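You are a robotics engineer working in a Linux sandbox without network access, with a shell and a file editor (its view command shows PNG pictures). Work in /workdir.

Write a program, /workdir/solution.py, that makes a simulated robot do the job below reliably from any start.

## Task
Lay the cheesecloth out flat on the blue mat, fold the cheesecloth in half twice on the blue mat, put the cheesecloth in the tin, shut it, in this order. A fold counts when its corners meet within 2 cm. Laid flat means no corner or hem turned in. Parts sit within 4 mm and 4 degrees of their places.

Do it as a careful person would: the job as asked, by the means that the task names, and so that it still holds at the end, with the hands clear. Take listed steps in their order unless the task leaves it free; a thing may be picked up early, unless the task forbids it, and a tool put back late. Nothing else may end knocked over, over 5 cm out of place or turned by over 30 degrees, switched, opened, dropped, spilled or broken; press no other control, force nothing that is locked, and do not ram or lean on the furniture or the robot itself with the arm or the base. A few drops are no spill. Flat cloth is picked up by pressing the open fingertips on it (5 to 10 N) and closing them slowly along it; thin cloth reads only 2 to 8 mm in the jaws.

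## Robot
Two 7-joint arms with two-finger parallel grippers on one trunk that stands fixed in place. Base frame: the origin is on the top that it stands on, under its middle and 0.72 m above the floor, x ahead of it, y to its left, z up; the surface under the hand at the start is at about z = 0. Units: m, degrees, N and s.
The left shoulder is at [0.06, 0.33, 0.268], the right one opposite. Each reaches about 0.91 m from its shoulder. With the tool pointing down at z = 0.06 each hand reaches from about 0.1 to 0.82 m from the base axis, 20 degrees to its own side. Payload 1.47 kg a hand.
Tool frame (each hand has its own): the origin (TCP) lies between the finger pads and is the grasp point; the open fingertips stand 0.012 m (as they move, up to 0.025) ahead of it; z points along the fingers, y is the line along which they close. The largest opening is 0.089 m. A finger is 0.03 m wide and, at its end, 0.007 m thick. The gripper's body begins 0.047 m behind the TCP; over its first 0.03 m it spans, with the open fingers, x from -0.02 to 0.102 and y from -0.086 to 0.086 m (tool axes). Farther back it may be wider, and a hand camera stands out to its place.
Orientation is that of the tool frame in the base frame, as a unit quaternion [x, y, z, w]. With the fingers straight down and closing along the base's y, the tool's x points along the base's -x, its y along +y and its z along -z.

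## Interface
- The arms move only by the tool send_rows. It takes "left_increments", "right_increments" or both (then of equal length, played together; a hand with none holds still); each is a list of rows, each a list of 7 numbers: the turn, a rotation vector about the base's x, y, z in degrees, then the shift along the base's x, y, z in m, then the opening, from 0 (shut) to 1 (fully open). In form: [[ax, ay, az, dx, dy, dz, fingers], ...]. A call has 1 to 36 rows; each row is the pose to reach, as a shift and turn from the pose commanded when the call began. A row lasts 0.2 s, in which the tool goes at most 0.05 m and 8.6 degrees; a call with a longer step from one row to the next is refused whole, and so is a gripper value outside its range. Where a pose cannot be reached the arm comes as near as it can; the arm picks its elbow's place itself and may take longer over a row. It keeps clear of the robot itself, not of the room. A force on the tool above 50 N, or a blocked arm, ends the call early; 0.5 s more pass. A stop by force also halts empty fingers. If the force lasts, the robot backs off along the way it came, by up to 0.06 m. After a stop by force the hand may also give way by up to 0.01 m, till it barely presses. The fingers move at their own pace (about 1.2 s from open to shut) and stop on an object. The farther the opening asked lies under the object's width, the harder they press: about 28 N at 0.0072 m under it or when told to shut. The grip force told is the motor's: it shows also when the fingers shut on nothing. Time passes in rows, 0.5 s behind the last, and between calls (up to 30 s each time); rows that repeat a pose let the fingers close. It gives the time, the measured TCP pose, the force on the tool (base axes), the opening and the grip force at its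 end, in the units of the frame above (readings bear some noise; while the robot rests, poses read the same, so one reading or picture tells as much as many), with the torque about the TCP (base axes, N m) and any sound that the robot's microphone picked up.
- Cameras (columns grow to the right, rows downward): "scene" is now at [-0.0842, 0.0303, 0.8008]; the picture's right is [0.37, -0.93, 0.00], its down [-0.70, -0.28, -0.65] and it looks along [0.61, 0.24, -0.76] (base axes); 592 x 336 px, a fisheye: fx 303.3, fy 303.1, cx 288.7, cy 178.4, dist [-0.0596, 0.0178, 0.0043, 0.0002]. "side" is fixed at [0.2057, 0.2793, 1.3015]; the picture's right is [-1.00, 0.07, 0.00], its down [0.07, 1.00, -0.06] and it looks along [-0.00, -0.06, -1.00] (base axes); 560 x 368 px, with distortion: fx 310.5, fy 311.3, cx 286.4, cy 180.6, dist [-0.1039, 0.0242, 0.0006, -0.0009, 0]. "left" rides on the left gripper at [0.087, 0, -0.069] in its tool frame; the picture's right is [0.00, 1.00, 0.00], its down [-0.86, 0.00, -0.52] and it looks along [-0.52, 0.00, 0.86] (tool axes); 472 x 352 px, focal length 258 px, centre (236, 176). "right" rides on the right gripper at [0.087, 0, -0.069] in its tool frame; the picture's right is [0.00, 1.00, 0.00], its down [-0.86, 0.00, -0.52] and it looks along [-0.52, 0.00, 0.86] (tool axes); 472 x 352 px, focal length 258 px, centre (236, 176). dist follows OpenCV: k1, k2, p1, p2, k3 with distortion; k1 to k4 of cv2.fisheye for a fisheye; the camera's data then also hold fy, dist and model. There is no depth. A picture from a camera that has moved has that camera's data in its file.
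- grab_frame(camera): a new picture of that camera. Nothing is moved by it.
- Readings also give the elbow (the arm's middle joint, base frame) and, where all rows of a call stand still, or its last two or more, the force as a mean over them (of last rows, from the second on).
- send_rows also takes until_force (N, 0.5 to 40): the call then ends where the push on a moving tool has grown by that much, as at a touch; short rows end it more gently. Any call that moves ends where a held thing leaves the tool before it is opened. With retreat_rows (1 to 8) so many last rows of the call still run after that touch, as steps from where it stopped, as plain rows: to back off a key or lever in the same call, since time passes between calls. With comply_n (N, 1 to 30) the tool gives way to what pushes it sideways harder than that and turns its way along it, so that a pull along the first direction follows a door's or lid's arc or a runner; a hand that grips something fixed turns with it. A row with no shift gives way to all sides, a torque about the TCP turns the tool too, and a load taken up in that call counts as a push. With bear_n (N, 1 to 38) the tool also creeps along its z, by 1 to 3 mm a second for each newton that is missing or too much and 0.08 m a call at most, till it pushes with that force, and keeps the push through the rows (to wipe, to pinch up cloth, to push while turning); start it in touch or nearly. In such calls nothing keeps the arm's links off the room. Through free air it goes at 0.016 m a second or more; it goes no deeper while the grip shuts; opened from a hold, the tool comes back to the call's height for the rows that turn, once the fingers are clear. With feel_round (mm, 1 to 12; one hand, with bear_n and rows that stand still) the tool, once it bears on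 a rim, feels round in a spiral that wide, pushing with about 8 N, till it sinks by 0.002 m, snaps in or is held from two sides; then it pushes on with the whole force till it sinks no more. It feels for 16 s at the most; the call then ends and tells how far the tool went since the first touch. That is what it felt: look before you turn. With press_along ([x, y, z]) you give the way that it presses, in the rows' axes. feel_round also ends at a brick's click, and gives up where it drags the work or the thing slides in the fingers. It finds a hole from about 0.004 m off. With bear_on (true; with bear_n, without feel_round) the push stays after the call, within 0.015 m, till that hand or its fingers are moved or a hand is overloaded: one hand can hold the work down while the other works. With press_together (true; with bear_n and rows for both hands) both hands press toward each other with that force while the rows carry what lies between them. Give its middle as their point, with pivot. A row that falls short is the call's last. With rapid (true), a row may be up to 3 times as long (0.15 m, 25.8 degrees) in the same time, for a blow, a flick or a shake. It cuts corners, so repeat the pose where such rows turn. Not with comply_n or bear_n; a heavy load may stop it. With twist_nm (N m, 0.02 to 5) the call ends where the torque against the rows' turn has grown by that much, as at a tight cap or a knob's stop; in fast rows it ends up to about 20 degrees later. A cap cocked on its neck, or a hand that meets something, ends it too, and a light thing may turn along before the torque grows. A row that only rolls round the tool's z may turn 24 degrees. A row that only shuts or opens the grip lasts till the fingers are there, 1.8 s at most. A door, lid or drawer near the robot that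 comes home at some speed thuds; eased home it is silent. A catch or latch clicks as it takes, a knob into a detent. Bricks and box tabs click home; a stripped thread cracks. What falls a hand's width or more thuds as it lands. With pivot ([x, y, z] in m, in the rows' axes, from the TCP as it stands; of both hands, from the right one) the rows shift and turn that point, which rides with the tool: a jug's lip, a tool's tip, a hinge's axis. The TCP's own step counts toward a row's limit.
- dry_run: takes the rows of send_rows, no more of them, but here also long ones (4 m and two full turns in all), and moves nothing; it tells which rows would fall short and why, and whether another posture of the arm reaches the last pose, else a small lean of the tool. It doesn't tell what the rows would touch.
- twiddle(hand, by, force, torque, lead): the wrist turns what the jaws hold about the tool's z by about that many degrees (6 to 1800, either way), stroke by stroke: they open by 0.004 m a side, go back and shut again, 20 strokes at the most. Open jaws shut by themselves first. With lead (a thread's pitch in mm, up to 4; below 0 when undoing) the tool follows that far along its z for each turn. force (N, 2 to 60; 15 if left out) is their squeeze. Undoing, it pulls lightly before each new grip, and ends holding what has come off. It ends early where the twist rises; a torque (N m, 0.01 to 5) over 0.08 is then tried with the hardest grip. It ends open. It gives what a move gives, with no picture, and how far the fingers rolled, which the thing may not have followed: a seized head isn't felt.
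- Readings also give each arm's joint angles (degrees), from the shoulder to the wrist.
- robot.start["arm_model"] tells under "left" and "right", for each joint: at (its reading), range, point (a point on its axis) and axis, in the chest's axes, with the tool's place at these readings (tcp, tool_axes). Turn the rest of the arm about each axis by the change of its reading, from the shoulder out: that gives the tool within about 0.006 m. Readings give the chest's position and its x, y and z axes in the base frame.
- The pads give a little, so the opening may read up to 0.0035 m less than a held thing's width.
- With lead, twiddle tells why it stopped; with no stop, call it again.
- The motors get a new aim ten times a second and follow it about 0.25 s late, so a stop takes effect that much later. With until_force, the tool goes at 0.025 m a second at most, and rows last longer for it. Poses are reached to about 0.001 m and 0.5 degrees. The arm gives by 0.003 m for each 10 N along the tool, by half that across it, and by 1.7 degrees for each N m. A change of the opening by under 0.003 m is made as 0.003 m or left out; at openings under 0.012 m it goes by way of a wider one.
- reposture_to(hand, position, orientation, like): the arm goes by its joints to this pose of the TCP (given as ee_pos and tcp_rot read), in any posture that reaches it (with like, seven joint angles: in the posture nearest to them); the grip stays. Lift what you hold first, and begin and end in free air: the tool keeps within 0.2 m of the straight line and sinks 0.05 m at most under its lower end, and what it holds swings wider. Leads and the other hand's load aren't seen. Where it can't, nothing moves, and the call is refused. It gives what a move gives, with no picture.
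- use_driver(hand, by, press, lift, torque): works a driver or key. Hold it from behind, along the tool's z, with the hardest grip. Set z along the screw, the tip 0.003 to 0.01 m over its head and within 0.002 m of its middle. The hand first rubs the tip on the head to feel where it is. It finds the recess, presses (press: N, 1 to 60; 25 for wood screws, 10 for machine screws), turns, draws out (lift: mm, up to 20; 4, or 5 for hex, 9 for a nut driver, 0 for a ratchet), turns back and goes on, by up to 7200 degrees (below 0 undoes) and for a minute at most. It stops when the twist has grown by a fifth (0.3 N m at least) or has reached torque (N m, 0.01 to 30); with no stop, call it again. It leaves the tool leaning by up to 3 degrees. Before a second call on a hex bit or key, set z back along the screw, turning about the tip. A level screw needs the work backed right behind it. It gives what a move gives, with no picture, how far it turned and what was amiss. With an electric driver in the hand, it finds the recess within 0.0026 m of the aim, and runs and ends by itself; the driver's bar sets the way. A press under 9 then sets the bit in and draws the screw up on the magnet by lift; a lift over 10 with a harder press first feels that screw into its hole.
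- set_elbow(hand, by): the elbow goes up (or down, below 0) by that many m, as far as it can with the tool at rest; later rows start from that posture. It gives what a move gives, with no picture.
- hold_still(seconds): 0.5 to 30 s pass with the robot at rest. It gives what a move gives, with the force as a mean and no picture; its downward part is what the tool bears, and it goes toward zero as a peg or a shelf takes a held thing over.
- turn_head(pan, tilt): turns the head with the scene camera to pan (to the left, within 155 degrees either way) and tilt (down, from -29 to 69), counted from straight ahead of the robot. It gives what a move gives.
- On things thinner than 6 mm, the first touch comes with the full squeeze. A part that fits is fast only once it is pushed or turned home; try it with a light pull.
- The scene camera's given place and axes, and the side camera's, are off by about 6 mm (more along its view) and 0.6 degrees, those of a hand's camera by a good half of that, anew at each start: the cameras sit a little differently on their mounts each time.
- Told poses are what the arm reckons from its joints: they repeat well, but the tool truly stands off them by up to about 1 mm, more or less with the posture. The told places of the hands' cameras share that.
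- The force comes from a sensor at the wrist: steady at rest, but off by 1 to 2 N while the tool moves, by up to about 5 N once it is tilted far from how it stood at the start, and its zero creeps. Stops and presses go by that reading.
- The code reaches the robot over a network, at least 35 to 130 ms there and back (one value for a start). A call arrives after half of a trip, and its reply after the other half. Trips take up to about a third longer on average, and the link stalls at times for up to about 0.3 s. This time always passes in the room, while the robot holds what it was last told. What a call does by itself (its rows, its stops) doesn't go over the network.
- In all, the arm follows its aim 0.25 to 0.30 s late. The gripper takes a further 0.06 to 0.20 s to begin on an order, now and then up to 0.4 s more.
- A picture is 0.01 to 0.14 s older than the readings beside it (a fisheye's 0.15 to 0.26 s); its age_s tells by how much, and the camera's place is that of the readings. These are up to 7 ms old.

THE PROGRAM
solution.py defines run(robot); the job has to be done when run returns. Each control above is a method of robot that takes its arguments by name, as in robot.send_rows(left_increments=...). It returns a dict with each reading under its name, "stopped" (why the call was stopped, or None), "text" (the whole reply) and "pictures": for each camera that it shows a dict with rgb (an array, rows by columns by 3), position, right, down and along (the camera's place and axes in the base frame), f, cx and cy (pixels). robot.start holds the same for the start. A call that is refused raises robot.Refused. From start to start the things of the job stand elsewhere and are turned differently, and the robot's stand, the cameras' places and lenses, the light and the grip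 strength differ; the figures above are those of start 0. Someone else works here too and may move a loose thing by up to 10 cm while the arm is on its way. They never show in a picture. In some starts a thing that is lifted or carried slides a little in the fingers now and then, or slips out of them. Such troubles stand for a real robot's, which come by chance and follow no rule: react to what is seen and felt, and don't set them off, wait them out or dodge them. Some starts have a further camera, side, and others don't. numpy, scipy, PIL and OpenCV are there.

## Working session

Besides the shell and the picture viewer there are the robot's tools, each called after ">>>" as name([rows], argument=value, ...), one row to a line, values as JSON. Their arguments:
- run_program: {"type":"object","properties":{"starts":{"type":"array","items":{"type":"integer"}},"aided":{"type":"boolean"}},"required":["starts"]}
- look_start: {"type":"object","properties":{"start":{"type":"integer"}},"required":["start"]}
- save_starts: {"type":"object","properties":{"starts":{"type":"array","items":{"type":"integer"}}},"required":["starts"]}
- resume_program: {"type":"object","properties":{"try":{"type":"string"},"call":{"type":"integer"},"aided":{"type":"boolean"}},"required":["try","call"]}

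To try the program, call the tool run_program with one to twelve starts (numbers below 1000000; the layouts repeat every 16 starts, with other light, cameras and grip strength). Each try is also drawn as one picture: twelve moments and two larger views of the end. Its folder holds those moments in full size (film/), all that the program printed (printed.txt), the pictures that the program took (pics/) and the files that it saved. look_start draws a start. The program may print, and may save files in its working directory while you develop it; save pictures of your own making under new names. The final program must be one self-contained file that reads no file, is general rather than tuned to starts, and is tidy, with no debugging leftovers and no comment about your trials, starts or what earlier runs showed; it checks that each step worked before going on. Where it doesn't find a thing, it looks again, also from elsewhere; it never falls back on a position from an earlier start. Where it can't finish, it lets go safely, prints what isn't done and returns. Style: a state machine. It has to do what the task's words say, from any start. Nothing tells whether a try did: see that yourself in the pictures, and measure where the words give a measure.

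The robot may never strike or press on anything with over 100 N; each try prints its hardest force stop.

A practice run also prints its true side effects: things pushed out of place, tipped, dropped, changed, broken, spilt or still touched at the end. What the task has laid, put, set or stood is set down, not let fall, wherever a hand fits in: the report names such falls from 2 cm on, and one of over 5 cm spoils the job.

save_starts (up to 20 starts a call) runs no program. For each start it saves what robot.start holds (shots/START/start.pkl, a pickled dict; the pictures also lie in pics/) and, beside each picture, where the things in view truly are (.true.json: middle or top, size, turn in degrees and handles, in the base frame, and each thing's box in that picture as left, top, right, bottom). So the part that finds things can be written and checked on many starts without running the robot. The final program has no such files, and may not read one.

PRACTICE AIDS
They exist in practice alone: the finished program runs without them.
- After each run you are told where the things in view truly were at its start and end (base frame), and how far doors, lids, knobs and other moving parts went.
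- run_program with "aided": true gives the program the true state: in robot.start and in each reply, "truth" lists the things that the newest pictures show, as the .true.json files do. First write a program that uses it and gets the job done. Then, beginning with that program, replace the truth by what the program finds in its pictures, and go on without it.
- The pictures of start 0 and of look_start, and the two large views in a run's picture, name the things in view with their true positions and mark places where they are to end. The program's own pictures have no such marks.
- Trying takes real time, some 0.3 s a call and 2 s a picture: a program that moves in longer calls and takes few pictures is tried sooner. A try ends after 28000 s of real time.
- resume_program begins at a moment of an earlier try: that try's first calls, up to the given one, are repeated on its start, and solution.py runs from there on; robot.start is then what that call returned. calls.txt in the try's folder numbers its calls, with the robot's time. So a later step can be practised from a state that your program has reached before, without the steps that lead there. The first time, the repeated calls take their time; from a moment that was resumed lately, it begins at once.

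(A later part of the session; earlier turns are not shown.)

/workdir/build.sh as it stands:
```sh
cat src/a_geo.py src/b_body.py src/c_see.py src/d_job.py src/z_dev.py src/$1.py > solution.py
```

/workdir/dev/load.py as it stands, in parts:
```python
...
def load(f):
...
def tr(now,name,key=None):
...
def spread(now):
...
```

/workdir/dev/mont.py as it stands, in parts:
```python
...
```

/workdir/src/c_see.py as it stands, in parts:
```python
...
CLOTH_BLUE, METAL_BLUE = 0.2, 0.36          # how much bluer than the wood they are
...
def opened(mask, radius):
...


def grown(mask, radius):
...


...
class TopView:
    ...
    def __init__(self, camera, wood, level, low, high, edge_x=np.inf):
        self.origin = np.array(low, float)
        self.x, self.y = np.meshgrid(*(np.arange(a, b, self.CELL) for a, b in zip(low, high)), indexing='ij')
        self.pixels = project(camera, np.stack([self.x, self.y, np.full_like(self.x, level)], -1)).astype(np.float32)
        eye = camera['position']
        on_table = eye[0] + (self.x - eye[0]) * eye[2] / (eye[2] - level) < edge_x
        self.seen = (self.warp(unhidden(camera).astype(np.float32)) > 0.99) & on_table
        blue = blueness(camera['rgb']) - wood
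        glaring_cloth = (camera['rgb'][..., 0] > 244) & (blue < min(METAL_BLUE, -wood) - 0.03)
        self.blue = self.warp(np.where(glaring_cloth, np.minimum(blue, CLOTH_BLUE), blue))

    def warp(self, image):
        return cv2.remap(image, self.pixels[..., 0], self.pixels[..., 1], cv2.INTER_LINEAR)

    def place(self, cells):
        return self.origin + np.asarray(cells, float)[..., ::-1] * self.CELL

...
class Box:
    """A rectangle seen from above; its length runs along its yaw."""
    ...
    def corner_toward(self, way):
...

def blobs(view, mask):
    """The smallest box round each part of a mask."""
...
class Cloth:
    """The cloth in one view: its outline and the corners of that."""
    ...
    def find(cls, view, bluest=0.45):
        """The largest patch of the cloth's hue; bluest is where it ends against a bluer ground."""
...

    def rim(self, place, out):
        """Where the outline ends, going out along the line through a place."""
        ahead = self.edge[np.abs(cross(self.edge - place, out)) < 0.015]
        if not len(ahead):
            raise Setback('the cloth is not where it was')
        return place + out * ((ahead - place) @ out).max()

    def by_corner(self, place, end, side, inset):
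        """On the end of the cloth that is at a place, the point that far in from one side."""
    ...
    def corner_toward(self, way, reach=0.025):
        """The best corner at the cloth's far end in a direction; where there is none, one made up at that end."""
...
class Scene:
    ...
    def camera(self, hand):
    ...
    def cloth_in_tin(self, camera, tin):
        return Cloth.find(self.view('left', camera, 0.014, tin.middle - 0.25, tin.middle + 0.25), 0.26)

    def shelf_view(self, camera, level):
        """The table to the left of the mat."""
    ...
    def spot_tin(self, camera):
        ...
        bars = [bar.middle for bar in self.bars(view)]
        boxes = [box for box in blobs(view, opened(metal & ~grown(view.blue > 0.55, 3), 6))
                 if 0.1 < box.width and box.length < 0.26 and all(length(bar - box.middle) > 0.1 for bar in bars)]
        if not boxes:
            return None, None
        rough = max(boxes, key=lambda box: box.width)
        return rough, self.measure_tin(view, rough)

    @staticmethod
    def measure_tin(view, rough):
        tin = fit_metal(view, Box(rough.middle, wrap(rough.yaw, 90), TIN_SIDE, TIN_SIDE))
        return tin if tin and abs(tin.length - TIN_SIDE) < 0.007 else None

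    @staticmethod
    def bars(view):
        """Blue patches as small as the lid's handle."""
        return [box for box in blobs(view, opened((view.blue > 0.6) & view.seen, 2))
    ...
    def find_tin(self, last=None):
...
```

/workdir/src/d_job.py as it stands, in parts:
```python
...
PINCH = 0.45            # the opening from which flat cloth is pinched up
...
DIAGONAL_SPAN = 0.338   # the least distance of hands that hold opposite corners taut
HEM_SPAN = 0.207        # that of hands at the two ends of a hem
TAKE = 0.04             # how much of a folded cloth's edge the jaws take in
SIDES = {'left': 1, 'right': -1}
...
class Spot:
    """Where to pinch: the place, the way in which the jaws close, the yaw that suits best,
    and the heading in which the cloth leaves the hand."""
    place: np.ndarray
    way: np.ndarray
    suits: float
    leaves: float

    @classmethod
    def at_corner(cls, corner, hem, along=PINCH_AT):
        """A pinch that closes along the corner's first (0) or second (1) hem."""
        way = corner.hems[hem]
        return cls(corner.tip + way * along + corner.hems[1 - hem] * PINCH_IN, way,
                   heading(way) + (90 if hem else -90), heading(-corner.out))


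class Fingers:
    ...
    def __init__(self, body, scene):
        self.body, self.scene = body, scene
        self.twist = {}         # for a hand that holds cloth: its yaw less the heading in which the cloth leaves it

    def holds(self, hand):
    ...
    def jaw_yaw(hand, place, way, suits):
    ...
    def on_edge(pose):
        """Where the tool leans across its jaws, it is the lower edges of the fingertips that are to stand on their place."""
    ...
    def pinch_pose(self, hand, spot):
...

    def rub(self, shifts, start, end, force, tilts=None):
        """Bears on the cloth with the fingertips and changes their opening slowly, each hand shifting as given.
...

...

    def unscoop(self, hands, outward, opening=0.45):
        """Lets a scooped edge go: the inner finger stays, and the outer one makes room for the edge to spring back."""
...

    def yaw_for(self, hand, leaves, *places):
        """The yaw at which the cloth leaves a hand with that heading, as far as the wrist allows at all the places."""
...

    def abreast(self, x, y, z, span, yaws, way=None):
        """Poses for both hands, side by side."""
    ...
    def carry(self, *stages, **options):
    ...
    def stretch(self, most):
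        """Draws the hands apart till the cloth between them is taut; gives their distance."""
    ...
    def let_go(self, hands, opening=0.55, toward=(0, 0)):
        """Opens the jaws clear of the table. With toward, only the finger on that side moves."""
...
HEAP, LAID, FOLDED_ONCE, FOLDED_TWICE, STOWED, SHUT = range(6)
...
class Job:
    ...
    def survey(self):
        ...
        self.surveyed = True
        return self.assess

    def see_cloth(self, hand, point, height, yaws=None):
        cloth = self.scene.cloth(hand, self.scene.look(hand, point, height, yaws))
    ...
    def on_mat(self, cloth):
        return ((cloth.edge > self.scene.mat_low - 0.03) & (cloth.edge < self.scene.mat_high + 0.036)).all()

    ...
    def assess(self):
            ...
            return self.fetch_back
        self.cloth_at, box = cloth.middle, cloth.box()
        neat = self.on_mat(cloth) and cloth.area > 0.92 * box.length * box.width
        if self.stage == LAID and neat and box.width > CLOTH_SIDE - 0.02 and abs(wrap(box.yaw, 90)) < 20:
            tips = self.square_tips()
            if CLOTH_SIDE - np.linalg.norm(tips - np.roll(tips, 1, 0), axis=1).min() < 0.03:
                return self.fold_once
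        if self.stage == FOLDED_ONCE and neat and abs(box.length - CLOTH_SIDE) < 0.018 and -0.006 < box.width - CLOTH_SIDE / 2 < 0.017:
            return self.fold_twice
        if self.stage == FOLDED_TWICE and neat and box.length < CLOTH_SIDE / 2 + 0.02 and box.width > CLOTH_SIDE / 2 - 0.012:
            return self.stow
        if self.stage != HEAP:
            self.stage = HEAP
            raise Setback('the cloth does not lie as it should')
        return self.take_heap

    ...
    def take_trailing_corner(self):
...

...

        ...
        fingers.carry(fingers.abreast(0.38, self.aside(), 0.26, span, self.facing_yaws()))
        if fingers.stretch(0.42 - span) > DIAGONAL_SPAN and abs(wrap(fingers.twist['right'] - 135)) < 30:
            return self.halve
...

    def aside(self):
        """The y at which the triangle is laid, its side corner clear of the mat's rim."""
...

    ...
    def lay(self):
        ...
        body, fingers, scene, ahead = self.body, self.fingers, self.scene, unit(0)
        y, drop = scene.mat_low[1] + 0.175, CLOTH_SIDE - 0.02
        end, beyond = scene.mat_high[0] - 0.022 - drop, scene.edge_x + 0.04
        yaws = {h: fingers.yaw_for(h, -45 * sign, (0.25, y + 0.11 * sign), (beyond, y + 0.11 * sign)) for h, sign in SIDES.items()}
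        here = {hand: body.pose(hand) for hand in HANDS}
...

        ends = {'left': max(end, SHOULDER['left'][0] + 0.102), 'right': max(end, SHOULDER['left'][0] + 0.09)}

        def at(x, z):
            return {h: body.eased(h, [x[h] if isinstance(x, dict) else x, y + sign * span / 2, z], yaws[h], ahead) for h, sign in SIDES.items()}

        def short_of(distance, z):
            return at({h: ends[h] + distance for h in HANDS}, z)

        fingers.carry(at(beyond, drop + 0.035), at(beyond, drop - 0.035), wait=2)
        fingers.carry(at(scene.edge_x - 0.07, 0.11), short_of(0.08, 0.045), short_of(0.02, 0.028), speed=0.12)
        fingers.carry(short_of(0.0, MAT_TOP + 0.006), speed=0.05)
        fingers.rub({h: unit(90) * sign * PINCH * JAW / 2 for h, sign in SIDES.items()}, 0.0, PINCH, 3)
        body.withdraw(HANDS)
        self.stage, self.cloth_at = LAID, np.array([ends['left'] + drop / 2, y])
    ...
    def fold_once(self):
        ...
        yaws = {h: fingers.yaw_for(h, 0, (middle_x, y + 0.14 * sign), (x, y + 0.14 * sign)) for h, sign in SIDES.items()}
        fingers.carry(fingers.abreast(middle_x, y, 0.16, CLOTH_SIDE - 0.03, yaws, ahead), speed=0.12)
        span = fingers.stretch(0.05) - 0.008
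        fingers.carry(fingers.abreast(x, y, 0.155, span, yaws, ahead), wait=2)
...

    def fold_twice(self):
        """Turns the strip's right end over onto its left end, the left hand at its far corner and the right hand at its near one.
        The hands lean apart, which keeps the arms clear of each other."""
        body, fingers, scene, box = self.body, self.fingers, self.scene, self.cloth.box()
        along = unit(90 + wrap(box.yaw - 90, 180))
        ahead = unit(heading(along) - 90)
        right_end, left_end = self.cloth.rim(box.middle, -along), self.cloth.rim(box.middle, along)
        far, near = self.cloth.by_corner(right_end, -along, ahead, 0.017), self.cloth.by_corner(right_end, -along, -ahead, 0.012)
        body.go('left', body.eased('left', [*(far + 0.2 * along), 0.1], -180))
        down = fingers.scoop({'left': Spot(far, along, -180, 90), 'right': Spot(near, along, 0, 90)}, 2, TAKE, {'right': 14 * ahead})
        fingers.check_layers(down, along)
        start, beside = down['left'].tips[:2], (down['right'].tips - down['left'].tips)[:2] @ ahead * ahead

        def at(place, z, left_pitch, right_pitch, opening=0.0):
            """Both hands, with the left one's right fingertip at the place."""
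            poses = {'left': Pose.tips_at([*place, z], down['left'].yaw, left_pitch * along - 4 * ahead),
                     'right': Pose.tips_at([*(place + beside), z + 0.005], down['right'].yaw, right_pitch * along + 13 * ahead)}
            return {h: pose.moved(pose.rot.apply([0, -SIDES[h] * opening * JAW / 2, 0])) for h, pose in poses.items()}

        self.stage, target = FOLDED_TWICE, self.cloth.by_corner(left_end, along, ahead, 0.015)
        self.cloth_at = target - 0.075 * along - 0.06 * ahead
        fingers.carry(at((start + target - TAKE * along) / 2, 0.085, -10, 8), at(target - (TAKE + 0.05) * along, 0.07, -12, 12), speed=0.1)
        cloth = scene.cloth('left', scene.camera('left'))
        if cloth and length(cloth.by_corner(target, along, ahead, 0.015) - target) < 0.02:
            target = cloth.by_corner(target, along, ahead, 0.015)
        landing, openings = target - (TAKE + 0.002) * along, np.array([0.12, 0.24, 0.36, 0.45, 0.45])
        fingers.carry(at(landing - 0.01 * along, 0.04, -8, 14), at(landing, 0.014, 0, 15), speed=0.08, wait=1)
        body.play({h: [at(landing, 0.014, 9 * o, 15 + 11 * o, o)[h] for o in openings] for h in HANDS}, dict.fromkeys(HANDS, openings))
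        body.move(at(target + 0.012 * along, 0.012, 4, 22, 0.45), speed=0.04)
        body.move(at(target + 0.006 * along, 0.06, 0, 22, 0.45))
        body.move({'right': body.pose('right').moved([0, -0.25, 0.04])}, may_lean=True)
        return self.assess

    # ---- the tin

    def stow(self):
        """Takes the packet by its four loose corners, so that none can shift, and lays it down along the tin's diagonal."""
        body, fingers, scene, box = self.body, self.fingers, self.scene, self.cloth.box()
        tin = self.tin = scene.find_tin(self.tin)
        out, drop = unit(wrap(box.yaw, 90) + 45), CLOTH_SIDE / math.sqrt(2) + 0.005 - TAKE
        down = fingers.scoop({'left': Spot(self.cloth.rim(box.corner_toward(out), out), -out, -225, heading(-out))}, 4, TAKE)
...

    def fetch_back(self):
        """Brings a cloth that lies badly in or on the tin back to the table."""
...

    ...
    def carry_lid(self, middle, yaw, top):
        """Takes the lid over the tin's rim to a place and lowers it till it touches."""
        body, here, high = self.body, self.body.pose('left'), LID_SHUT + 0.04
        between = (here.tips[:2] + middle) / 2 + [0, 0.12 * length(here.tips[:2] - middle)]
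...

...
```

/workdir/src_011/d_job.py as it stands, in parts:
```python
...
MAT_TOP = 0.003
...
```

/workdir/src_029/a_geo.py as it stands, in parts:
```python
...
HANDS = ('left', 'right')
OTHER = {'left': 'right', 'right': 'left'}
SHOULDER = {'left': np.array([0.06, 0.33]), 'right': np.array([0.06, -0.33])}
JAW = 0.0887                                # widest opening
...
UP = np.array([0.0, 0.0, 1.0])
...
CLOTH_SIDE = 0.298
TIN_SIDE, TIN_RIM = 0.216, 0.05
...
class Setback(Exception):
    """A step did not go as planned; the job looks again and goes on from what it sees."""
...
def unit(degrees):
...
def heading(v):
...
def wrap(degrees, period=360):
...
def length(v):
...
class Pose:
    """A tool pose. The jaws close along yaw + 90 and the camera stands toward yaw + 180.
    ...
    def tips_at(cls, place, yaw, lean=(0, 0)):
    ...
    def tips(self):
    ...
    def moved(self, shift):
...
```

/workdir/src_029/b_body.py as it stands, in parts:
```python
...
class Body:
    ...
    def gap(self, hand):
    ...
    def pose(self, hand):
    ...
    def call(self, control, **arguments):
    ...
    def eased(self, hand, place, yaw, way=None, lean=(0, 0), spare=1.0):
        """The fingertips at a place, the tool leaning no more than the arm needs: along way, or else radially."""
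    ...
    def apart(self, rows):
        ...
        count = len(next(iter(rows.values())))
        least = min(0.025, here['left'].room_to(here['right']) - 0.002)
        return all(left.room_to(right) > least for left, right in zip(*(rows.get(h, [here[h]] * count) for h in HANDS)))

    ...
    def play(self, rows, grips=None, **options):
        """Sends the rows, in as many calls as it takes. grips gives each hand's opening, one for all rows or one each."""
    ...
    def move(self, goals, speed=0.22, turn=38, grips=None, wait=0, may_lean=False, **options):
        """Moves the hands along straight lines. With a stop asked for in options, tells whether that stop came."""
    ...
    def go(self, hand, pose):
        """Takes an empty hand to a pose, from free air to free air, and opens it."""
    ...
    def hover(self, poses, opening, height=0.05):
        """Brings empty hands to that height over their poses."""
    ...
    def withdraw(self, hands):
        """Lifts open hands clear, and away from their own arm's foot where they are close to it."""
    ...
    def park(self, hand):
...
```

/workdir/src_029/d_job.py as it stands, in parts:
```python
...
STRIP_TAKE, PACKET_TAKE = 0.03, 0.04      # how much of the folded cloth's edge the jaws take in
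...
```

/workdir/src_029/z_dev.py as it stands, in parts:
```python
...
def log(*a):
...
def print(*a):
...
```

```bash
cd /workdir; cp -r src src_034; python3 - <<'E'
import re
def sub(path, old, new, count=1):
    s = open(path).read()
    assert s.count(old) == count, (path, old, s.count(old))
    open(path, 'w').write(s.replace(old, new))
B, C, D = 'src/b_body.py', 'src/c_see.py', 'src/d_job.py'
sub(B, "least = min(0.025,", "least = min(0.012,")

# ---- seeing
sub(C, """        self.blue = self.warp(np.where(glaring_cloth, np.minimum(blue, CLOTH_BLUE), blue))
""", """        self.blue = self.warp(np.where(glaring_cloth, np.minimum(blue, CLOTH_BLUE), blue))
        self.light = self.warp(np.log(cv2.GaussianBlur(camera['rgb'].astype(np.float32).mean(2), (0, 0), 0.8) + 4))

    def offsets(self, place, yaw):
        \"\"\"How far each cell lies from a place, along a heading and to the left of it.\"\"\"
        return [(self.x - place[0]) * way[0] + (self.y - place[1]) * way[1] for way in (unit(yaw), unit(yaw + 90))]
""")
sub(C, """    def rim(self, place, out):
""", """    def crease(self):
        \"\"\"The length of the longest dark line well inside the outline: the edge of a layer that lies awry.\"\"\"
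        light = self.view.light
        dip = cv2.medianBlur(((light - 3) * 80).clip(0, 255).astype(np.uint8), 21) / 80 + 3 - light
        inner = ndimage.distance_transform_edt(self.mask & self.view.seen) * self.view.CELL > 0.024
        return max((line.length for line in blobs(self.view, grown((dip > 0.07) & inner, 1))), default=0.0)

    def bluntness(self):
        \"\"\"How far the outline stays from the corners of its box, at the most.\"\"\"
        box = self.box()
        return max(np.linalg.norm(self.edge - box.corner_toward(unit(box.yaw + turn)), axis=1).min() for turn in range(45, 360, 90))

    def rim(self, place, out):
""")
sub(C, """        return Cloth.find(self.view('left', camera, 0.014, tin.middle - 0.25, tin.middle + 0.25), 0.26)
""", """        view = self.view('left', camera, 0.012, tin.middle - 0.16, tin.middle + 0.16)
        view.seen &= np.abs(view.offsets(tin.middle, tin.yaw)).max(0) < TIN_SIDE / 2 - 0.014
        return Cloth.find(view, 0.26)

    def cloth_beyond(self, camera, place, out):
        \"\"\"Whether cloth lies on the mat from a place outward.\"\"\"
        view = self.view('left', camera, MAT_TOP + 0.001, place - 0.07, place + 0.07)
        along, across = view.offsets(place, heading(out))
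        cloth = opened((view.blue > 0.1) & (view.blue < 0.3) & view.seen, 3)
        return (cloth & (along > -0.015) & (along < 0.04) & (np.abs(across) < 0.03)).sum() > 300
""")
E
cd dev; cat > t19.py <<'E'
from load import *
for d in sorted(glob.glob('/workdir/runs/03[04]_*')):
    F=sorted(glob.glob(d+'/p*_check_stowed_left.pkl'))
    if not F: continue
    s,h,cam,now=load(F[-1]); t=Box(np.array(tr(now,'tin','centre')['centre'][:2]),0,.2,.2); c=s.cloth_in_tin(cam,t); b=c.box()
    print(d[14:],f'{b.length:.3f} {b.width:.3f} fill {c.area/b.length/b.width:.3f} crease {c.crease():.3f} blunt {c.bluntness():.3f}',round(spread(now)[-1]*1e3))
for f in sorted(glob.glob('/workdir/runs/03[04]_*/p*_assess_*.pkl')):
    s,h,cam,now=load(f); c=s.cloth(h,cam)
    if c is None: continue
    b=c.box()
    if c.area<0.85*b.length*b.width: continue
    print(f[14:],f'{b.length:.3f} {b.width:.3f} fill {c.area/b.length/b.width:.3f} crease {c.crease():.3f} blunt {c.bluntness():.3f}',(spread(now)[[0,1,5]]*1e3).round(),tr(now,'cheesecloth')['lies_open'])
for f in sorted(glob.glob('/workdir/runs/030_*/p*_stow_left.pkl')):
    s,h,cam,now=load(f)
    if now['left_ee_pos'][2]<0.2 or now['left_finger_gap']>0.02: continue
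    print(f[14:],tr(now,'tin','centre')['centre'],s.spot_tin(cam))
E
python3 t19.py
```

```text
030_start142 0.148 0.148 fill 0.970 crease 0.000 blunt 0.012 11
030_start144 0.148 0.148 fill 0.964 crease 0.002 blunt 0.010 16
030_start146 0.154 0.148 fill 0.959 crease 0.000 blunt 0.011 11
030_start148 0.149 0.148 fill 0.974 crease 0.000 blunt 0.009 11
034_start150 0.154 0.153 fill 0.963 crease 0.000 blunt 0.010 17
034_start151 0.153 0.152 fill 0.957 crease 0.000 blunt 0.011 9
034_start152 0.156 0.154 fill 0.925 crease 0.000 blunt 0.014 39
034_start153 0.155 0.150 fill 0.957 crease 0.000 blunt 0.010 36
034_start154 0.151 0.148 fill 0.970 crease 0.000 blunt 0.009 24
034_start155 0.155 0.151 fill 0.949 crease 0.000 blunt 0.011 12
034_start157 0.149 0.149 fill 0.968 crease 0.000 blunt 0.008 7
034_start158 0.170 0.165 fill 0.849 crease 0.128 blunt 0.033 133
034_start159 0.173 0.155 fill 0.811 crease 0.130 blunt 0.027 179
034_start162 0.152 0.150 fill 0.969 crease 0.000 blunt 0.009 12
034_start163 0.151 0.149 fill 0.973 crease 0.000 blunt 0.006 23
030_start142/p012_assess_right.pkl 0.299 0.297 fill 0.981 crease 0.000 blunt 0.006 [291. 292. 416.] 0.99
030_start142/p013_assess_left.pkl 0.304 0.153 fill 0.968 crease 0.000 blunt 0.008 [  5.   7. 297.] 0.51
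030_start142/p017_assess_left.pkl 0.158 0.152 fill 0.959 crease 0.000 blunt 0.010 [ 2.  4. 23.] 0.26
030_start142/p023_assess_left.pkl 0.160 0.152 fill 0.939 crease 0.009 blunt 0.014 [ 5.  6. 18.] 0.26
030_start143/p013_assess_right.pkl 0.300 0.297 fill 0.974 crease 0.000 blunt 0.008 [290. 293. 415.] 1.0
030_start143/p014_assess_left.pkl 0.306 0.159 fill 0.969 crease 0.000 blunt 0.009 [  5.  10. 298.] 0.5
030_start143/p018_assess_left.pkl 0.167 0.161 fill 0.913 crease 0.011 blunt 0.019 [ 7. 10. 28.] 0.26
030_start143/p019_assess_right.pkl 0.160 0.160 fill 0.921 crease 0.012 blunt 0.021 [ 7. 10. 28.] 0.26
030_start144/p012_assess_right.pkl 0.301 0.298 fill 0.978 crease 0.000 blunt 0.007 [293. 293. 418.] 1.0
030_start144/p013_assess_left.pkl 0.303 0.159 fill 0.967 crease 0.000 blunt 0.009 [  5.   9. 298.] 0.51
030_start144/p017_assess_left.pkl 0.158 0.153 fill 0.978 crease 0.010 blunt 0.009 [ 5.  8. 17.] 0.26
030_start146/p014_assess_right.pkl 0.303 0.299 fill 0.974 crease 0.000 blunt 0.007 [291. 296. 418.] 0.99
030_start146/p015_assess_left.pkl 0.306 0.160 fill 0.962 crease 0.000 blunt 0.007 [  7.  12. 300.] 0.5
030_start146/p019_assess_left.pkl 0.161 0.157 fill 0.966 crease 0.026 blunt 0.009 [ 6. 12. 28.] 0.27
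030_start146/p025_assess_left.pkl 0.158 0.157 fill 0.968 crease 0.000 blunt 0.014 [ 2.  5. 14.] 0.25
030_start148/p012_assess_right.pkl 0.300 0.299 fill 0.978 crease 0.000 blunt 0.011 [284. 289. 416.] 1.0
030_start148/p013_assess_left.pkl 0.304 0.160 fill 0.965 crease 0.000 blunt 0.015 [  6.  10. 299.] 0.51
030_start148/p017_assess_left.pkl 0.158 0.154 fill 0.973 crease 0.000 blunt 0.009 [ 6.  7. 14.] 0.26
030_start148/p023_assess_left.pkl 0.161 0.153 fill 0.945 crease 0.000 blunt 0.017 [ 4.  6. 11.] 0.26
034_start150/p013_assess_right.pkl 0.299 0.295 fill 0.979 crease 0.000 blunt 0.007 [291. 293. 417.] 1.0
034_start150/p014_assess_left.pkl 0.306 0.159 fill 0.971 crease 0.000 blunt 0.007 [  6.   8. 298.] 0.51
034_start150/p020_assess_left.pkl 0.162 0.155 fill 0.958 crease 0.000 blunt 0.011 [4. 4. 8.] 0.26
034_start150/p024_assess_left.pkl 0.158 0.156 fill 0.963 crease 0.000 blunt 0.015 [ 2.  4. 11.] 0.25
034_start151/p013_assess_right.pkl 0.302 0.297 fill 0.975 crease 0.000 blunt 0.007 [293. 293. 417.] 1.0
034_start151/p014_assess_left.pkl 0.302 0.155 fill 0.973 crease 0.000 blunt 0.006 [  1.   2. 298.] 0.53
034_start151/p018_assess_left.pkl 0.162 0.155 fill 0.952 crease 0.000 blunt 0.010 [ 1.  8. 16.] 0.27
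034_start152/p012_assess_right.pkl 0.300 0.298 fill 0.975 crease 0.000 blunt 0.008 [292. 293. 419.] 0.99
034_start152/p018_assess_right.pkl 0.301 0.297 fill 0.965 crease 0.000 blunt 0.009 [281. 292. 411.] 0.98
034_start152/p019_assess_left.pkl 0.305 0.159 fill 0.966 crease 0.000 blunt 0.009 [  7.   8. 298.] 0.5
034_start152/p025_assess_left.pkl 0.160 0.156 fill 0.948 crease 0.000 blunt 0.012 [3. 6. 8.] 0.26
034_start153/p012_assess_right.pkl 0.300 0.299 fill 0.969 crease 0.000 blunt 0.007 [292. 293. 417.] 1.0
034_start153/p013_assess_left.pkl 0.306 0.159 fill 0.965 crease 0.000 blunt 0.010 [  5.   8. 298.] 0.53
034_start153/p017_assess_left.pkl 0.163 0.155 fill 0.961 crease 0.006 blunt 0.011 [ 3.  5. 21.] 0.27
034_start153/p021_assess_left.pkl 0.159 0.157 fill 0.958 crease 0.000 blunt 0.014 [ 5.  6. 30.] 0.26
034_start154/p012_assess_right.pkl 0.302 0.300 fill 0.972 crease 0.000 blunt 0.009 [286. 292. 416.] 0.98
034_start154/p013_assess_left.pkl 0.308 0.159 fill 0.965 crease 0.000 blunt 0.010 [  8.   8. 298.] 0.52
034_start154/p019_assess_left.pkl 0.159 0.156 fill 0.961 crease 0.000 blunt 0.008 [ 2.  4. 12.] 0.27
034_start155/p015_assess_right.pkl 0.302 0.296 fill 0.969 crease 0.000 blunt 0.012 [288. 289. 414.] 0.99
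034_start155/p016_assess_left.pkl 0.302 0.157 fill 0.972 crease 0.000 blunt 0.008 [  4.   5. 298.] 0.51
034_start155/p020_assess_left.pkl 0.167 0.155 fill 0.937 crease 0.001 blunt 0.014 [ 2.  7. 19.] 0.27
034_start156/p019_assess_right.pkl 0.300 0.299 fill 0.964 crease 0.000 blunt 0.024 [262. 265. 410.] 0.98
034_start156/p020_assess_right.pkl 0.300 0.299 fill 0.964 crease 0.000 blunt 0.024 [262. 265. 410.] 0.98
034_start156/p021_assess_right.pkl 0.300 0.300 fill 0.960 crease 0.000 blunt 0.024 [262. 265. 410.] 0.98
034_start156/p022_assess_right.pkl 0.300 0.299 fill 0.965 crease 0.000 blunt 0.024 [262. 265. 410.] 0.98
034_start157/p012_assess_right.pkl 0.302 0.296 fill 0.974 crease 0.000 blunt 0.007 [288. 292. 416.] 1.0
034_start157/p013_assess_left.pkl 0.304 0.153 fill 0.975 crease 0.000 blunt 0.008 [  4.   7. 298.] 0.51
034_start157/p017_assess_left.pkl 0.161 0.157 fill 0.944 crease 0.000 blunt 0.010 [ 3.  4. 15.] 0.27
034_start157/p021_assess_left.pkl 0.159 0.152 fill 0.953 crease 0.000 blunt 0.016 [ 2.  4. 13.] 0.26
034_start158/p012_assess_right.pkl 0.301 0.298 fill 0.977 crease 0.000 blunt 0.006 [293. 294. 416.] 1.0
034_start158/p013_assess_left.pkl 0.303 0.155 fill 0.970 crease 0.000 blunt 0.008 [  4.   5. 298.] 0.51
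034_start158/p019_assess_left.pkl 0.160 0.154 fill 0.951 crease 0.122 blunt 0.010 [  1.   4. 127.] 0.27
034_start158/p023_assess_left.pkl 0.156 0.155 fill 0.945 crease 0.124 blunt 0.015 [  3.  14. 118.] 0.26
034_start159/p014_assess_right.pkl 0.299 0.297 fill 0.955 crease 0.008 blunt 0.024 [272. 284. 412.] 0.96
034_start159/p015_assess_left.pkl 0.306 0.157 fill 0.969 crease 0.000 blunt 0.006 [  2.   9. 296.] 0.51
034_start159/p019_assess_left.pkl 0.159 0.152 fill 0.968 crease 0.071 blunt 0.006 [  4.   4. 178.] 0.26
034_start159/p023_assess_left.pkl 0.157 0.153 fill 0.954 crease 0.073 blunt 0.013 [  3.   9. 169.] 0.26
034_start162/p014_assess_right.pkl 0.301 0.296 fill 0.979 crease 0.000 blunt 0.007 [290. 291. 415.] 1.0
034_start162/p015_assess_left.pkl 0.303 0.156 fill 0.972 crease 0.000 blunt 0.008 [  1.   6. 298.] 0.52
034_start162/p021_assess_left.pkl 0.158 0.157 fill 0.963 crease 0.000 blunt 0.006 [ 4.  4. 10.] 0.26
034_start162/p025_assess_left.pkl 0.159 0.157 fill 0.951 crease 0.000 blunt 0.013 [4. 4. 9.] 0.26
034_start163/p012_assess_right.pkl 0.302 0.296 fill 0.975 crease 0.000 blunt 0.008 [290. 292. 417.] 0.99
034_start163/p013_assess_left.pkl 0.307 0.157 fill 0.972 crease 0.000 blunt 0.009 [  9.   9. 299.] 0.5
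034_start163/p017_assess_left.pkl 0.161 0.157 fill 0.946 crease 0.000 blunt 0.011 [ 3.  4. 10.] 0.26
034_start163/p021_assess_left.pkl 0.162 0.154 fill 0.946 crease 0.000 blunt 0.014 [ 2.  4. 20.] 0.26
030_start142/p027_stow_left.pkl [0.402, 0.49, 0.025] (None, None)
030_start144/p021_stow_left.pkl [0.402, 0.54, 0.025] (None, None)
030_start146/p029_stow_left.pkl [0.352, 0.59, 0.025] (None, None)
030_start148/p027_stow_left.pkl [0.402, 0.59, 0.025] (None, None)
```

```bash
cd /workdir/dev; python3 mont.py /tmp/m1.png 3 1.0 /workdir/runs/030_start142/p027_stow_left.pkl /workdir/runs/030_start146/p029_stow_left.pkl /workdir/runs/034_start150/p027_hang_left.pkl /workdir/runs/030_start142/p032_take_lid_left.pkl /workdir/runs/030_start142/p033_take_lid_left.pkl /workdir/runs/030_start142/p034_check_shut_left.pkl 2>&1 | tail -1; ls /workdir/runs/034_start150/*hang*
```

```text
FileNotFoundError: [Errno 2] No such file or directory: '/workdir/runs/034_start150/p027_hang_left.pkl'
/workdir/runs/034_start150/p028_hang_left.pkl
```

```bash
cd /workdir/dev; python3 mont.py /tmp/m1.png 3 1.0 /workdir/runs/030_start142/p027_stow_left.pkl /workdir/runs/030_start146/p029_stow_left.pkl /workdir/runs/034_start150/p028_hang_left.pkl /workdir/runs/030_start142/p032_take_lid_left.pkl /workdir/runs/030_start142/p033_take_lid_left.pkl /workdir/runs/030_start142/p034_check_shut_left.pkl 2>&1 | tail -1
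```

```text
(no output)
```

View /tmp/m1.png

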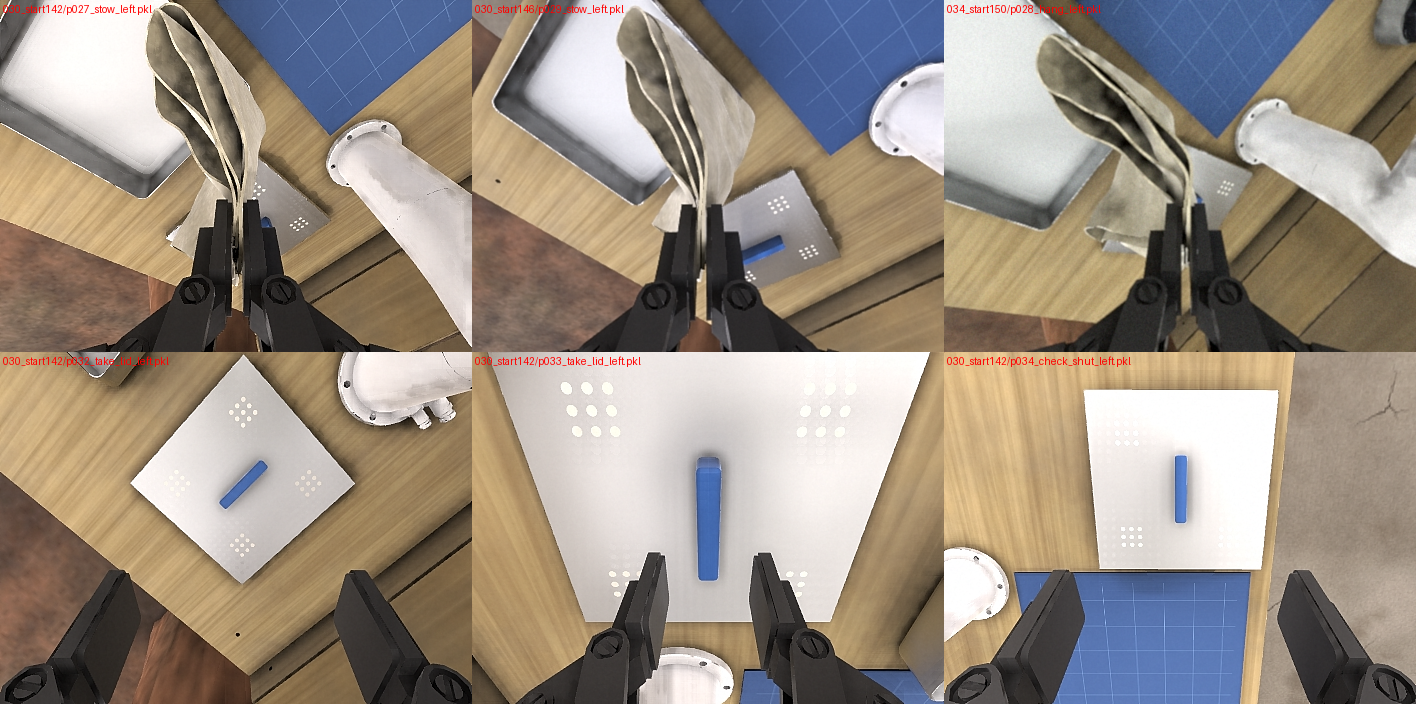

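```bash
cd /workdir; python3 - <<'E'
def sub(path, old, new, count=1):
    s = open(path).read()
    assert s.count(old) == count, (path, old, s.count(old))
    open(path, 'w').write(s.replace(old, new))
def between(path, start, end, new):
    s = open(path).read()
    assert s.count(start) == 1, start
    i = s.index(start); j = s.index(end, i)
    open(path, 'w').write(s[:i] + new + s[j:])
B, C, D = 'src/b_body.py', 'src/c_see.py', 'src/d_job.py'

sub(C, """    @staticmethod
    def bars(view):""", """    def follow_tin(self, camera, last):
        \"\"\"The tin in a picture that shows it in part, sought from its last place outward.\"\"\"
        view, steps = self.shelf_view(camera, TIN_RIM), np.arange(-4, 5) * 0.025
        for shift in sorted((np.array([x, y]) for x in steps for y in steps), key=length):
            tin = self.measure_tin(view, replace(last, middle=last.middle + shift))
            if tin:
                return tin
        return None

    @staticmethod
    def bars(view):""")

between(D, "TAKE = 0.04 ", "SIDES =", """STRIP_TAKE = 0.04       # how much of the strip's end the jaws take in ...
STRIP_SKEW = 0          # ... and by how many degrees the left ones close askew
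PACKET_TAKE = 0.045     # how much of the packet's corner they take in
""")
sub(D, """    \"\"\"Where to pinch: the place, the way in which the jaws close, the yaw that suits best,
    and the heading in which the cloth leaves the hand.\"\"\"""", """    \"\"\"Where to pinch: the place, the way in which the jaws close, the yaw that suits best,
    the heading in which the cloth leaves the hand, and whether that is surely at a corner.\"\"\"""")
sub(D, """    leaves: float

""", """    leaves: float
    cornered: bool = False

""")
sub(D, "heading(way) + (90 if hem else -90), heading(-corner.out))", "heading(way) + (90 if hem else -90), heading(-corner.out), corner.score > 0.5)")
sub(D, """        self.twist = {}         # for a hand that holds cloth: its yaw less the heading in which the cloth leaves it
""", """        self.twist = {}         # for a hand that holds cloth: its yaw less the heading in which the cloth leaves it ...
        self.cornered = {}      # ... and whether it surely holds a corner
""")
between(D, "    def rub(self", "    def unscoop(", '''    def rub(self, ways, start, end, force, tilt=lambda opening: 0):
        """Bears on the cloth with the fingertips and changes their opening slowly. For each hand, ways points to the finger
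        that stays in place, if one does; tilt gives, for an opening, how many degrees the tool is to lean that way."""
        openings = np.linspace(start, end, max(4, round(abs(end - start) * 18)) + 1)
        openings = [start, start, *(o for o in openings if not 0 < o < 0.14), end]
        rows = {}
        for hand, way in ways.items():
            here = self.body.pose(hand)
            rows[hand] = [Pose.tips_at(here.tips + np.r_[way * (start - o) * JAW / 2, 0], here.yaw, here.lean + way * (tilt(o) - tilt(start)))
                          for o in openings]
        self.body.play(rows, dict.fromkeys(ways, np.array(openings)), bear_n=force)

    def pinch(self, spots):
        """Pinches up one layer at each hand's spot; tells whether all hands hold."""
        body = self.body
        poses = {hand: self.pinch_pose(hand, spot) for hand, spot in spots.items()}
        for hand, spot in spots.items():
            self.twist[hand], self.cornered[hand] = poses[hand].yaw - spot.leaves, spot.cornered
        body.hover(poses, PINCH)
        body.move(poses, speed=0.12)
        self.rub(dict.fromkeys(poses, np.zeros(2)), PINCH, 0.0, 7)
        body.move({hand: pose.moved(0.025 * UP) for hand, pose in poses.items()})
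        return all(map(self.holds, poses))

    def scoop(self, spots, layers, take, leans=None):
        """Takes all layers by their edge: one fingertip pins them, the other slides along the mat and pushes the edge up to it.
        The spots lie on that edge; the left hand's camera checks them once more. Gives the hands' poses."""
        body, scene, wide = self.body, self.scene, (take + 0.006) / JAW

        def tilt(opening):
            """What keeps one fingertip on the mat while the other stands on the layers."""
            return math.degrees(math.atan2(0.0011 * layers, max(opening * JAW, 0.008) + 0.005))

        def astride(hand, edge):
            spot = spots[hand]
            yaw, lean = self.jaw_yaw(hand, edge, spot.way, spot.suits), tilt(wide) * spot.way + (leans or {}).get(hand, 0)
            return self.on_edge(Pose.tips_at([*(edge + spot.way * (take - wide * JAW / 2)), MAT_TOP + 0.007], yaw, lean))

        body.hover({hand: astride(hand, spot.place) for hand, spot in spots.items()}, wide)
        cloth, first = scene.cloth('left', scene.camera('left')), spots['left']
        shift = cloth and cloth.rim(first.place, -first.way) - first.place
        if cloth is None or length(shift) > 0.012:
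            raise Setback('the cloth is not where it was')
        poses = {hand: astride(hand, spot.place + shift) for hand, spot in spots.items()}
        body.move({hand: [pose.moved(0.03 * UP), pose] for hand, pose in poses.items()}, speed=0.1)
        self.rub({hand: spot.way for hand, spot in spots.items()}, wide, 0.0, 14, tilt)
        for opening in (0.22, 0.3, 0.4):
            jammed = {hand: spot.way for hand, spot in spots.items() if body.gap(hand) > 0.0075}
            if jammed:
                self.rub(jammed, 0.0, opening, 14, tilt)
                self.rub(jammed, opening, 0.0, 14, tilt)
        return {hand: body.pose(hand) for hand in spots}

    def check_layers(self, scooped, way):
        """Lifts a scooped edge a little. Where a layer stays behind on the mat, it lays the others back on that."""
        def lifted(inward, up):
            return {hand: pose.moved(np.r_[inward * way, up]) for hand, pose in scooped.items()}

        self.body.move({hand: [lifted(0.005, 0.02)[hand], lifted(0.04, 0.055)[hand]] for hand in scooped}, speed=0.1)
        if all(map(self.holds, scooped)) and not self.scene.cloth_beyond(self.scene.camera('left'), scooped['left'].tips[:2], -way):
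            return
        self.body.move({hand: [lifted(0.0, 0.02)[hand], lifted(0.0, 0.006)[hand]] for hand in scooped}, speed=0.06)
        self.unscoop(scooped, -way)
        raise Setback('a layer was missed')

''')
sub(D, """    def yaw_for(self""", '''    def press(self, hand, pose):
        """Sets the fingertips on a curled edge and keeps pressing on it."""
        body = self.body
        body.move({hand: [body.pose(hand).moved(0.03 * UP), pose.moved(0.03 * UP), pose]}, speed=0.1)
        body.play({hand: [pose] * 6}, bear_n=8, bear_on=True)

    def yaw_for(self''')

# assess
between(D, "        self.cloth_at, box = cloth.middle, cloth.box()", "        if self.stage != HEAP:\n            self.stage = HEAP\n", '''        self.cloth_at, box = cloth.middle, cloth.box()
        if self.on_mat(cloth) and cloth.area > 0.92 * box.length * box.width and cloth.crease() < 0.05:
            if self.stage == LAID and box.width > CLOTH_SIDE - 0.02 and abs(wrap(box.yaw, 90)) < 20 and cloth.bluntness() < 0.018:
                return self.fold_once
            if self.stage == FOLDED_ONCE and abs(box.length - CLOTH_SIDE) < 0.018 and -0.006 < box.width - CLOTH_SIDE / 2 < 0.017:
                return self.fold_twice
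            if self.stage == FOLDED_TWICE and box.length < CLOTH_SIDE / 2 + 0.02 and box.width > CLOTH_SIDE / 2 - 0.012:
                return self.stow
''')
sub(D, "> self.scene.mat_low - 0.03) & (cloth.edge < self.scene.mat_high + 0.036)", "> self.scene.mat_low - 0.02) & (cloth.edge < self.scene.mat_high + 0.025)")

# handover
sub(D, """        \"\"\"Takes that corner too. Unless the hands then hold the ends of a diagonal, the first one lets go.\"\"\"""",
 """        \"\"\"Takes that corner too. Unless the hands then hold the ends of a diagonal, the one with the poorer hold lets go.\"\"\"""")
between(D, "        if fingers.stretch(0.42 - span) > DIAGONAL_SPAN", "    def aside(self)", '''        span = fingers.stretch(0.42 - span)
        right_suits = abs(wrap(fingers.twist['right'] - 135)) < 30
        if right_suits and span > DIAGONAL_SPAN:
            return self.halve
        self.handovers += 1
        if self.handovers > 6:
            raise Setback('no two opposite corners were found')
        keep_right = right_suits and fingers.cornered['right'] and span > CLOTH_SIDE - 0.01 and self.handovers % 3
        self.holder = 'right' if keep_right else second
        fingers.let_go([OTHER[self.holder]])
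        body.park(OTHER[self.holder])
        return self.draw_out

''')

# lay
between(D, "        y, drop = scene.mat_low[1] + 0.175, CLOTH_SIDE - 0.02", "        yaws = {h: fingers.yaw_for(h, -45", '''        foot, drop, beyond = SHOULDER['left'], CLOTH_SIDE - 0.02, scene.edge_x + 0.04
        end, y = max(scene.mat_high[0] - 0.022 - drop, foot[0] + 0.08), scene.mat_low[1] + 0.175
        beside_foot = math.sqrt(max(0, 0.104 ** 2 - (end - foot[0]) ** 2))
        if abs(y + HEM_SPAN / 2 - foot[1]) < beside_foot:
            y = foot[1] + beside_foot - HEM_SPAN / 2
''')
between(D, "\n        ends = {'left': max(end", "        return self.assess\n\n    # ---- folding", '''
        def at(x, z):
            return fingers.abreast(x, y, z, span, yaws, ahead)

        fingers.carry(at(beyond, drop + 0.035), at(beyond, drop - 0.035), wait=2)
        fingers.carry(at(scene.edge_x - 0.07, 0.11), at(end + 0.08, 0.045), at(end + 0.02, 0.028), speed=0.12)
        fingers.carry(at(end, MAT_TOP + 0.006), speed=0.05)
        fingers.rub({h: unit(-90 * sign) for h, sign in SIDES.items()}, 0.0, PINCH, 3)
        body.withdraw(HANDS)
        self.stage, self.cloth_at = LAID, np.array([end + drop / 2, y])
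''')
sub(D, "fingers.abreast(middle_x, y, 0.16, CLOTH_SIDE - 0.03, yaws, ahead)", "fingers.abreast(middle_x, y, 0.16, CLOTH_SIDE - 0.05, yaws, ahead)")
sub(D, "span = fingers.stretch(0.05) - 0.008", "span = fingers.stretch(0.06) - 0.008")

between(D, "    def fold_twice(self):", "    def fetch_back(self):", '''    def fold_twice(self):
        """Turns the strip's right end over onto its left end, the left hand at its far corner and the right hand at its near one.
        The hands lean apart, which keeps the arms clear of each other."""
        body, fingers, scene, box = self.body, self.fingers, self.scene, self.cloth.box()
        along = unit(90 + wrap(box.yaw - 90, 180))
        ahead, askew = unit(heading(along) - 90), unit(heading(along) + STRIP_SKEW)
        right_end, left_end = self.cloth.rim(box.middle, -along), self.cloth.rim(box.middle, along)
        inset = 0.017 - 0.0004 * STRIP_SKEW
        far, near = self.cloth.by_corner(right_end, -along, ahead, inset), self.cloth.by_corner(right_end, -along, -ahead, 0.012)
        target = self.cloth.by_corner(left_end, along, ahead, inset)
        body.go('left', body.eased('left', [*(far + 0.2 * along), 0.1], -180))
        down = fingers.scoop({'left': Spot(far, askew, -180, 90), 'right': Spot(near, along, 0, 90)}, 2, STRIP_TAKE, {'right': 14 * ahead})
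        fingers.check_layers(down, along)
        start, beside = down['left'].tips[:2], (down['right'].tips - down['left'].tips)[:2] @ ahead * ahead
        onward = unit(heading(along) - STRIP_SKEW)

        def at(place, z, left_pitch, right_pitch, opening=0.0):
            """Both hands, with the left one's right fingertip at the place."""
            poses = {'left': Pose.tips_at([*place, z], down['left'].yaw - 2 * STRIP_SKEW, left_pitch * onward - 4 * ahead),
                     'right': Pose.tips_at([*(place + beside), z + 0.005], down['right'].yaw, right_pitch * along + 13 * ahead)}
            return {h: pose.moved(pose.rot.apply([0, -SIDES[h] * opening * JAW / 2, 0])) for h, pose in poses.items()}

        self.stage, self.cloth_at = FOLDED_TWICE, target - 0.075 * along - 0.06 * ahead
        landing = target - STRIP_TAKE * onward
        fingers.carry(at((start + landing) / 2, 0.085, -10, 8), at(landing - 0.05 * along, 0.07, -12, 12), speed=0.1)
        cloth = scene.cloth('left', scene.camera('left'))
        if cloth and length(cloth.by_corner(target, along, ahead, inset) - target) < 0.02:
            target = cloth.by_corner(target, along, ahead, inset)
        landing, openings = target - (STRIP_TAKE + 0.001) * onward, np.array([0.15, 0.3, 0.45, 0.45])
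        fingers.carry(at(landing - 0.01 * along, 0.04, -8, 14), at(landing, 0.014, 0, 15), speed=0.08, wait=1)
        body.play({h: [at(landing, 0.014, 9 * o, 15 + 11 * o, o)[h] for o in openings] for h in HANDS}, dict.fromkeys(HANDS, openings))

        # One hand pins the flap while the other strokes its curled end flat.
        body.move({'right': body.pose('right').moved(-0.02 * UP)}, speed=0.025, until_force=3)
        body.move({'left': [at(p, 0.0095, 5, 0, 0.45)['left'] for p in (landing, target + 0.008 * onward)]}, speed=0.04)
        fingers.press('left', at(target - 0.008 * onward, 0.011, 5, 0, 0.45)['left'])
        body.move({'right': [at(p, 0.011, 4, 22, 0.45)['right'] for p in (landing, landing + (STRIP_TAKE + 0.006) * along)]}, speed=0.04)
        body.call('hold_still', seconds=10)
        body.move({h: body.pose(h).moved(0.05 * UP) for h in HANDS})
        body.move({'right': body.pose('right').moved([0, -0.25, 0.04])}, may_lean=True)
        return self.assess

    # ---- the tin

    def stow(self):
        """Takes the packet by its four loose corners, so that none can shift, and lays it down along the tin's diagonal."""
        body, fingers, scene, box = self.body, self.fingers, self.scene, self.cloth.box()
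        self.tin = scene.find_tin(self.tin)
        out, drop = unit(wrap(box.yaw, 90) + 45), CLOTH_SIDE / math.sqrt(2) + 0.005 - PACKET_TAKE
        down = fingers.scoop({'left': Spot(self.cloth.rim(box.corner_toward(out), out), -out, -225, heading(-out))}, 4, PACKET_TAKE)
        fingers.check_layers(down, -out)
        here = down['left']
        fingers.carry({'left': body.eased('left', [*(here.tips[:2] - out * 0.1), drop + 0.08], here.yaw)}, speed=0.1)

        def over_tin(offset, z, lean, aside=0.0):
            diagonal, yaw = unit(self.tin.yaw + 45), here.yaw + wrap(self.tin.yaw + 45 - heading(out))
            place = self.tin.middle + diagonal * offset + unit(yaw) * aside
            return {'left': body.eased('left', [*place, z], yaw, lean=-lean * diagonal, spare=0.4)}

        for aside in (0.03, 0.0, 0.06, 0.03):
            fingers.carry(over_tin(-0.05, drop + 0.1, 0, aside), speed=0.12, wait=1)
            last, self.tin = self.tin, scene.follow_tin(scene.camera('left'), self.tin) or self.tin
            if self.tin is not last and length(self.tin.middle - last.middle) < 0.01:
                break
        else:
            raise Setback('the tin is not in sight')
        end, diagonal = 0.095 - PACKET_TAKE, unit(self.tin.yaw + 45)
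        fingers.carry(over_tin(-0.095, drop + 0.08, 25), speed=0.12, wait=3)
        fingers.carry(*(over_tin(offset, z, 25) for offset, z in ((-0.095, drop + 0.025), (-0.06, drop - 0.025), (end - 0.047, 0.075),
                                                                  (end - 0.012, 0.04), (end, 0.016))), speed=0.08)
        fingers.unscoop(['left'], diagonal, 0.27)
        self.flatten(over_tin, end)
        return self.check_stowed

    def flatten(self, over_tin, end):
        body, fingers = self.body, self.fingers
        body.move({'left': body.pose('left').moved(0.04 * UP)})
        body.move(over_tin(end - 0.01, 0.05, 0), grips={'left': 0.0}, wait=2)
        body.move({'left': [over_tin(end - 0.01, 0.014, 0)['left'], over_tin(0.105, 0.014, 0)['left']]}, speed=0.04)
        fingers.press('left', over_tin(0.085, 0.014, 0)['left'])
        body.call('hold_still', seconds=10)
        body.withdraw(['left'])

    def check_stowed(self):
        scene = self.scene
        self.tin = scene.find_tin(self.tin)
        cloth = scene.cloth_in_tin(scene.camera('left'), self.tin)
        if cloth is None:
            self.stage = HEAP
            raise Setback('the packet is not in the tin')
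        box = cloth.box()
        if cloth.area < 0.9 * box.length * box.width or box.width < CLOTH_SIDE / 2 - 0.02 or cloth.crease() > 0.05:
            print('check_stowed: the packet has come unfolded')
            return self.fetch_back
        self.stage = STOWED
        return self.take_lid

''')
sub(D, "LID_SHUT + 0.04", "LID_SHUT + 0.035")
E
grep -n "TAKE\b" src/d_job.py | grep -v "_TAKE"; sed -n 1,12p src/d_job.py
```

```text
# ---------------------------------------------------------------- handling cloth

PINCH = 0.45            # the opening from which flat cloth is pinched up
PINCH_AT = 0.032        # the middle of a pinch at a corner, along the hem that the jaws close along ...
PINCH_IN = 0.012        # ... and in from that hem
DIAGONAL_SPAN = 0.338   # the least distance of hands that hold opposite corners taut
HEM_SPAN = 0.207        # that of hands at the two ends of a hem
STRIP_TAKE = 0.04       # how much of the strip's end the jaws take in ...
STRIP_SKEW = 0          # ... and by how many degrees the left ones close askew
PACKET_TAKE = 0.045     # how much of the packet's corner they take in
```

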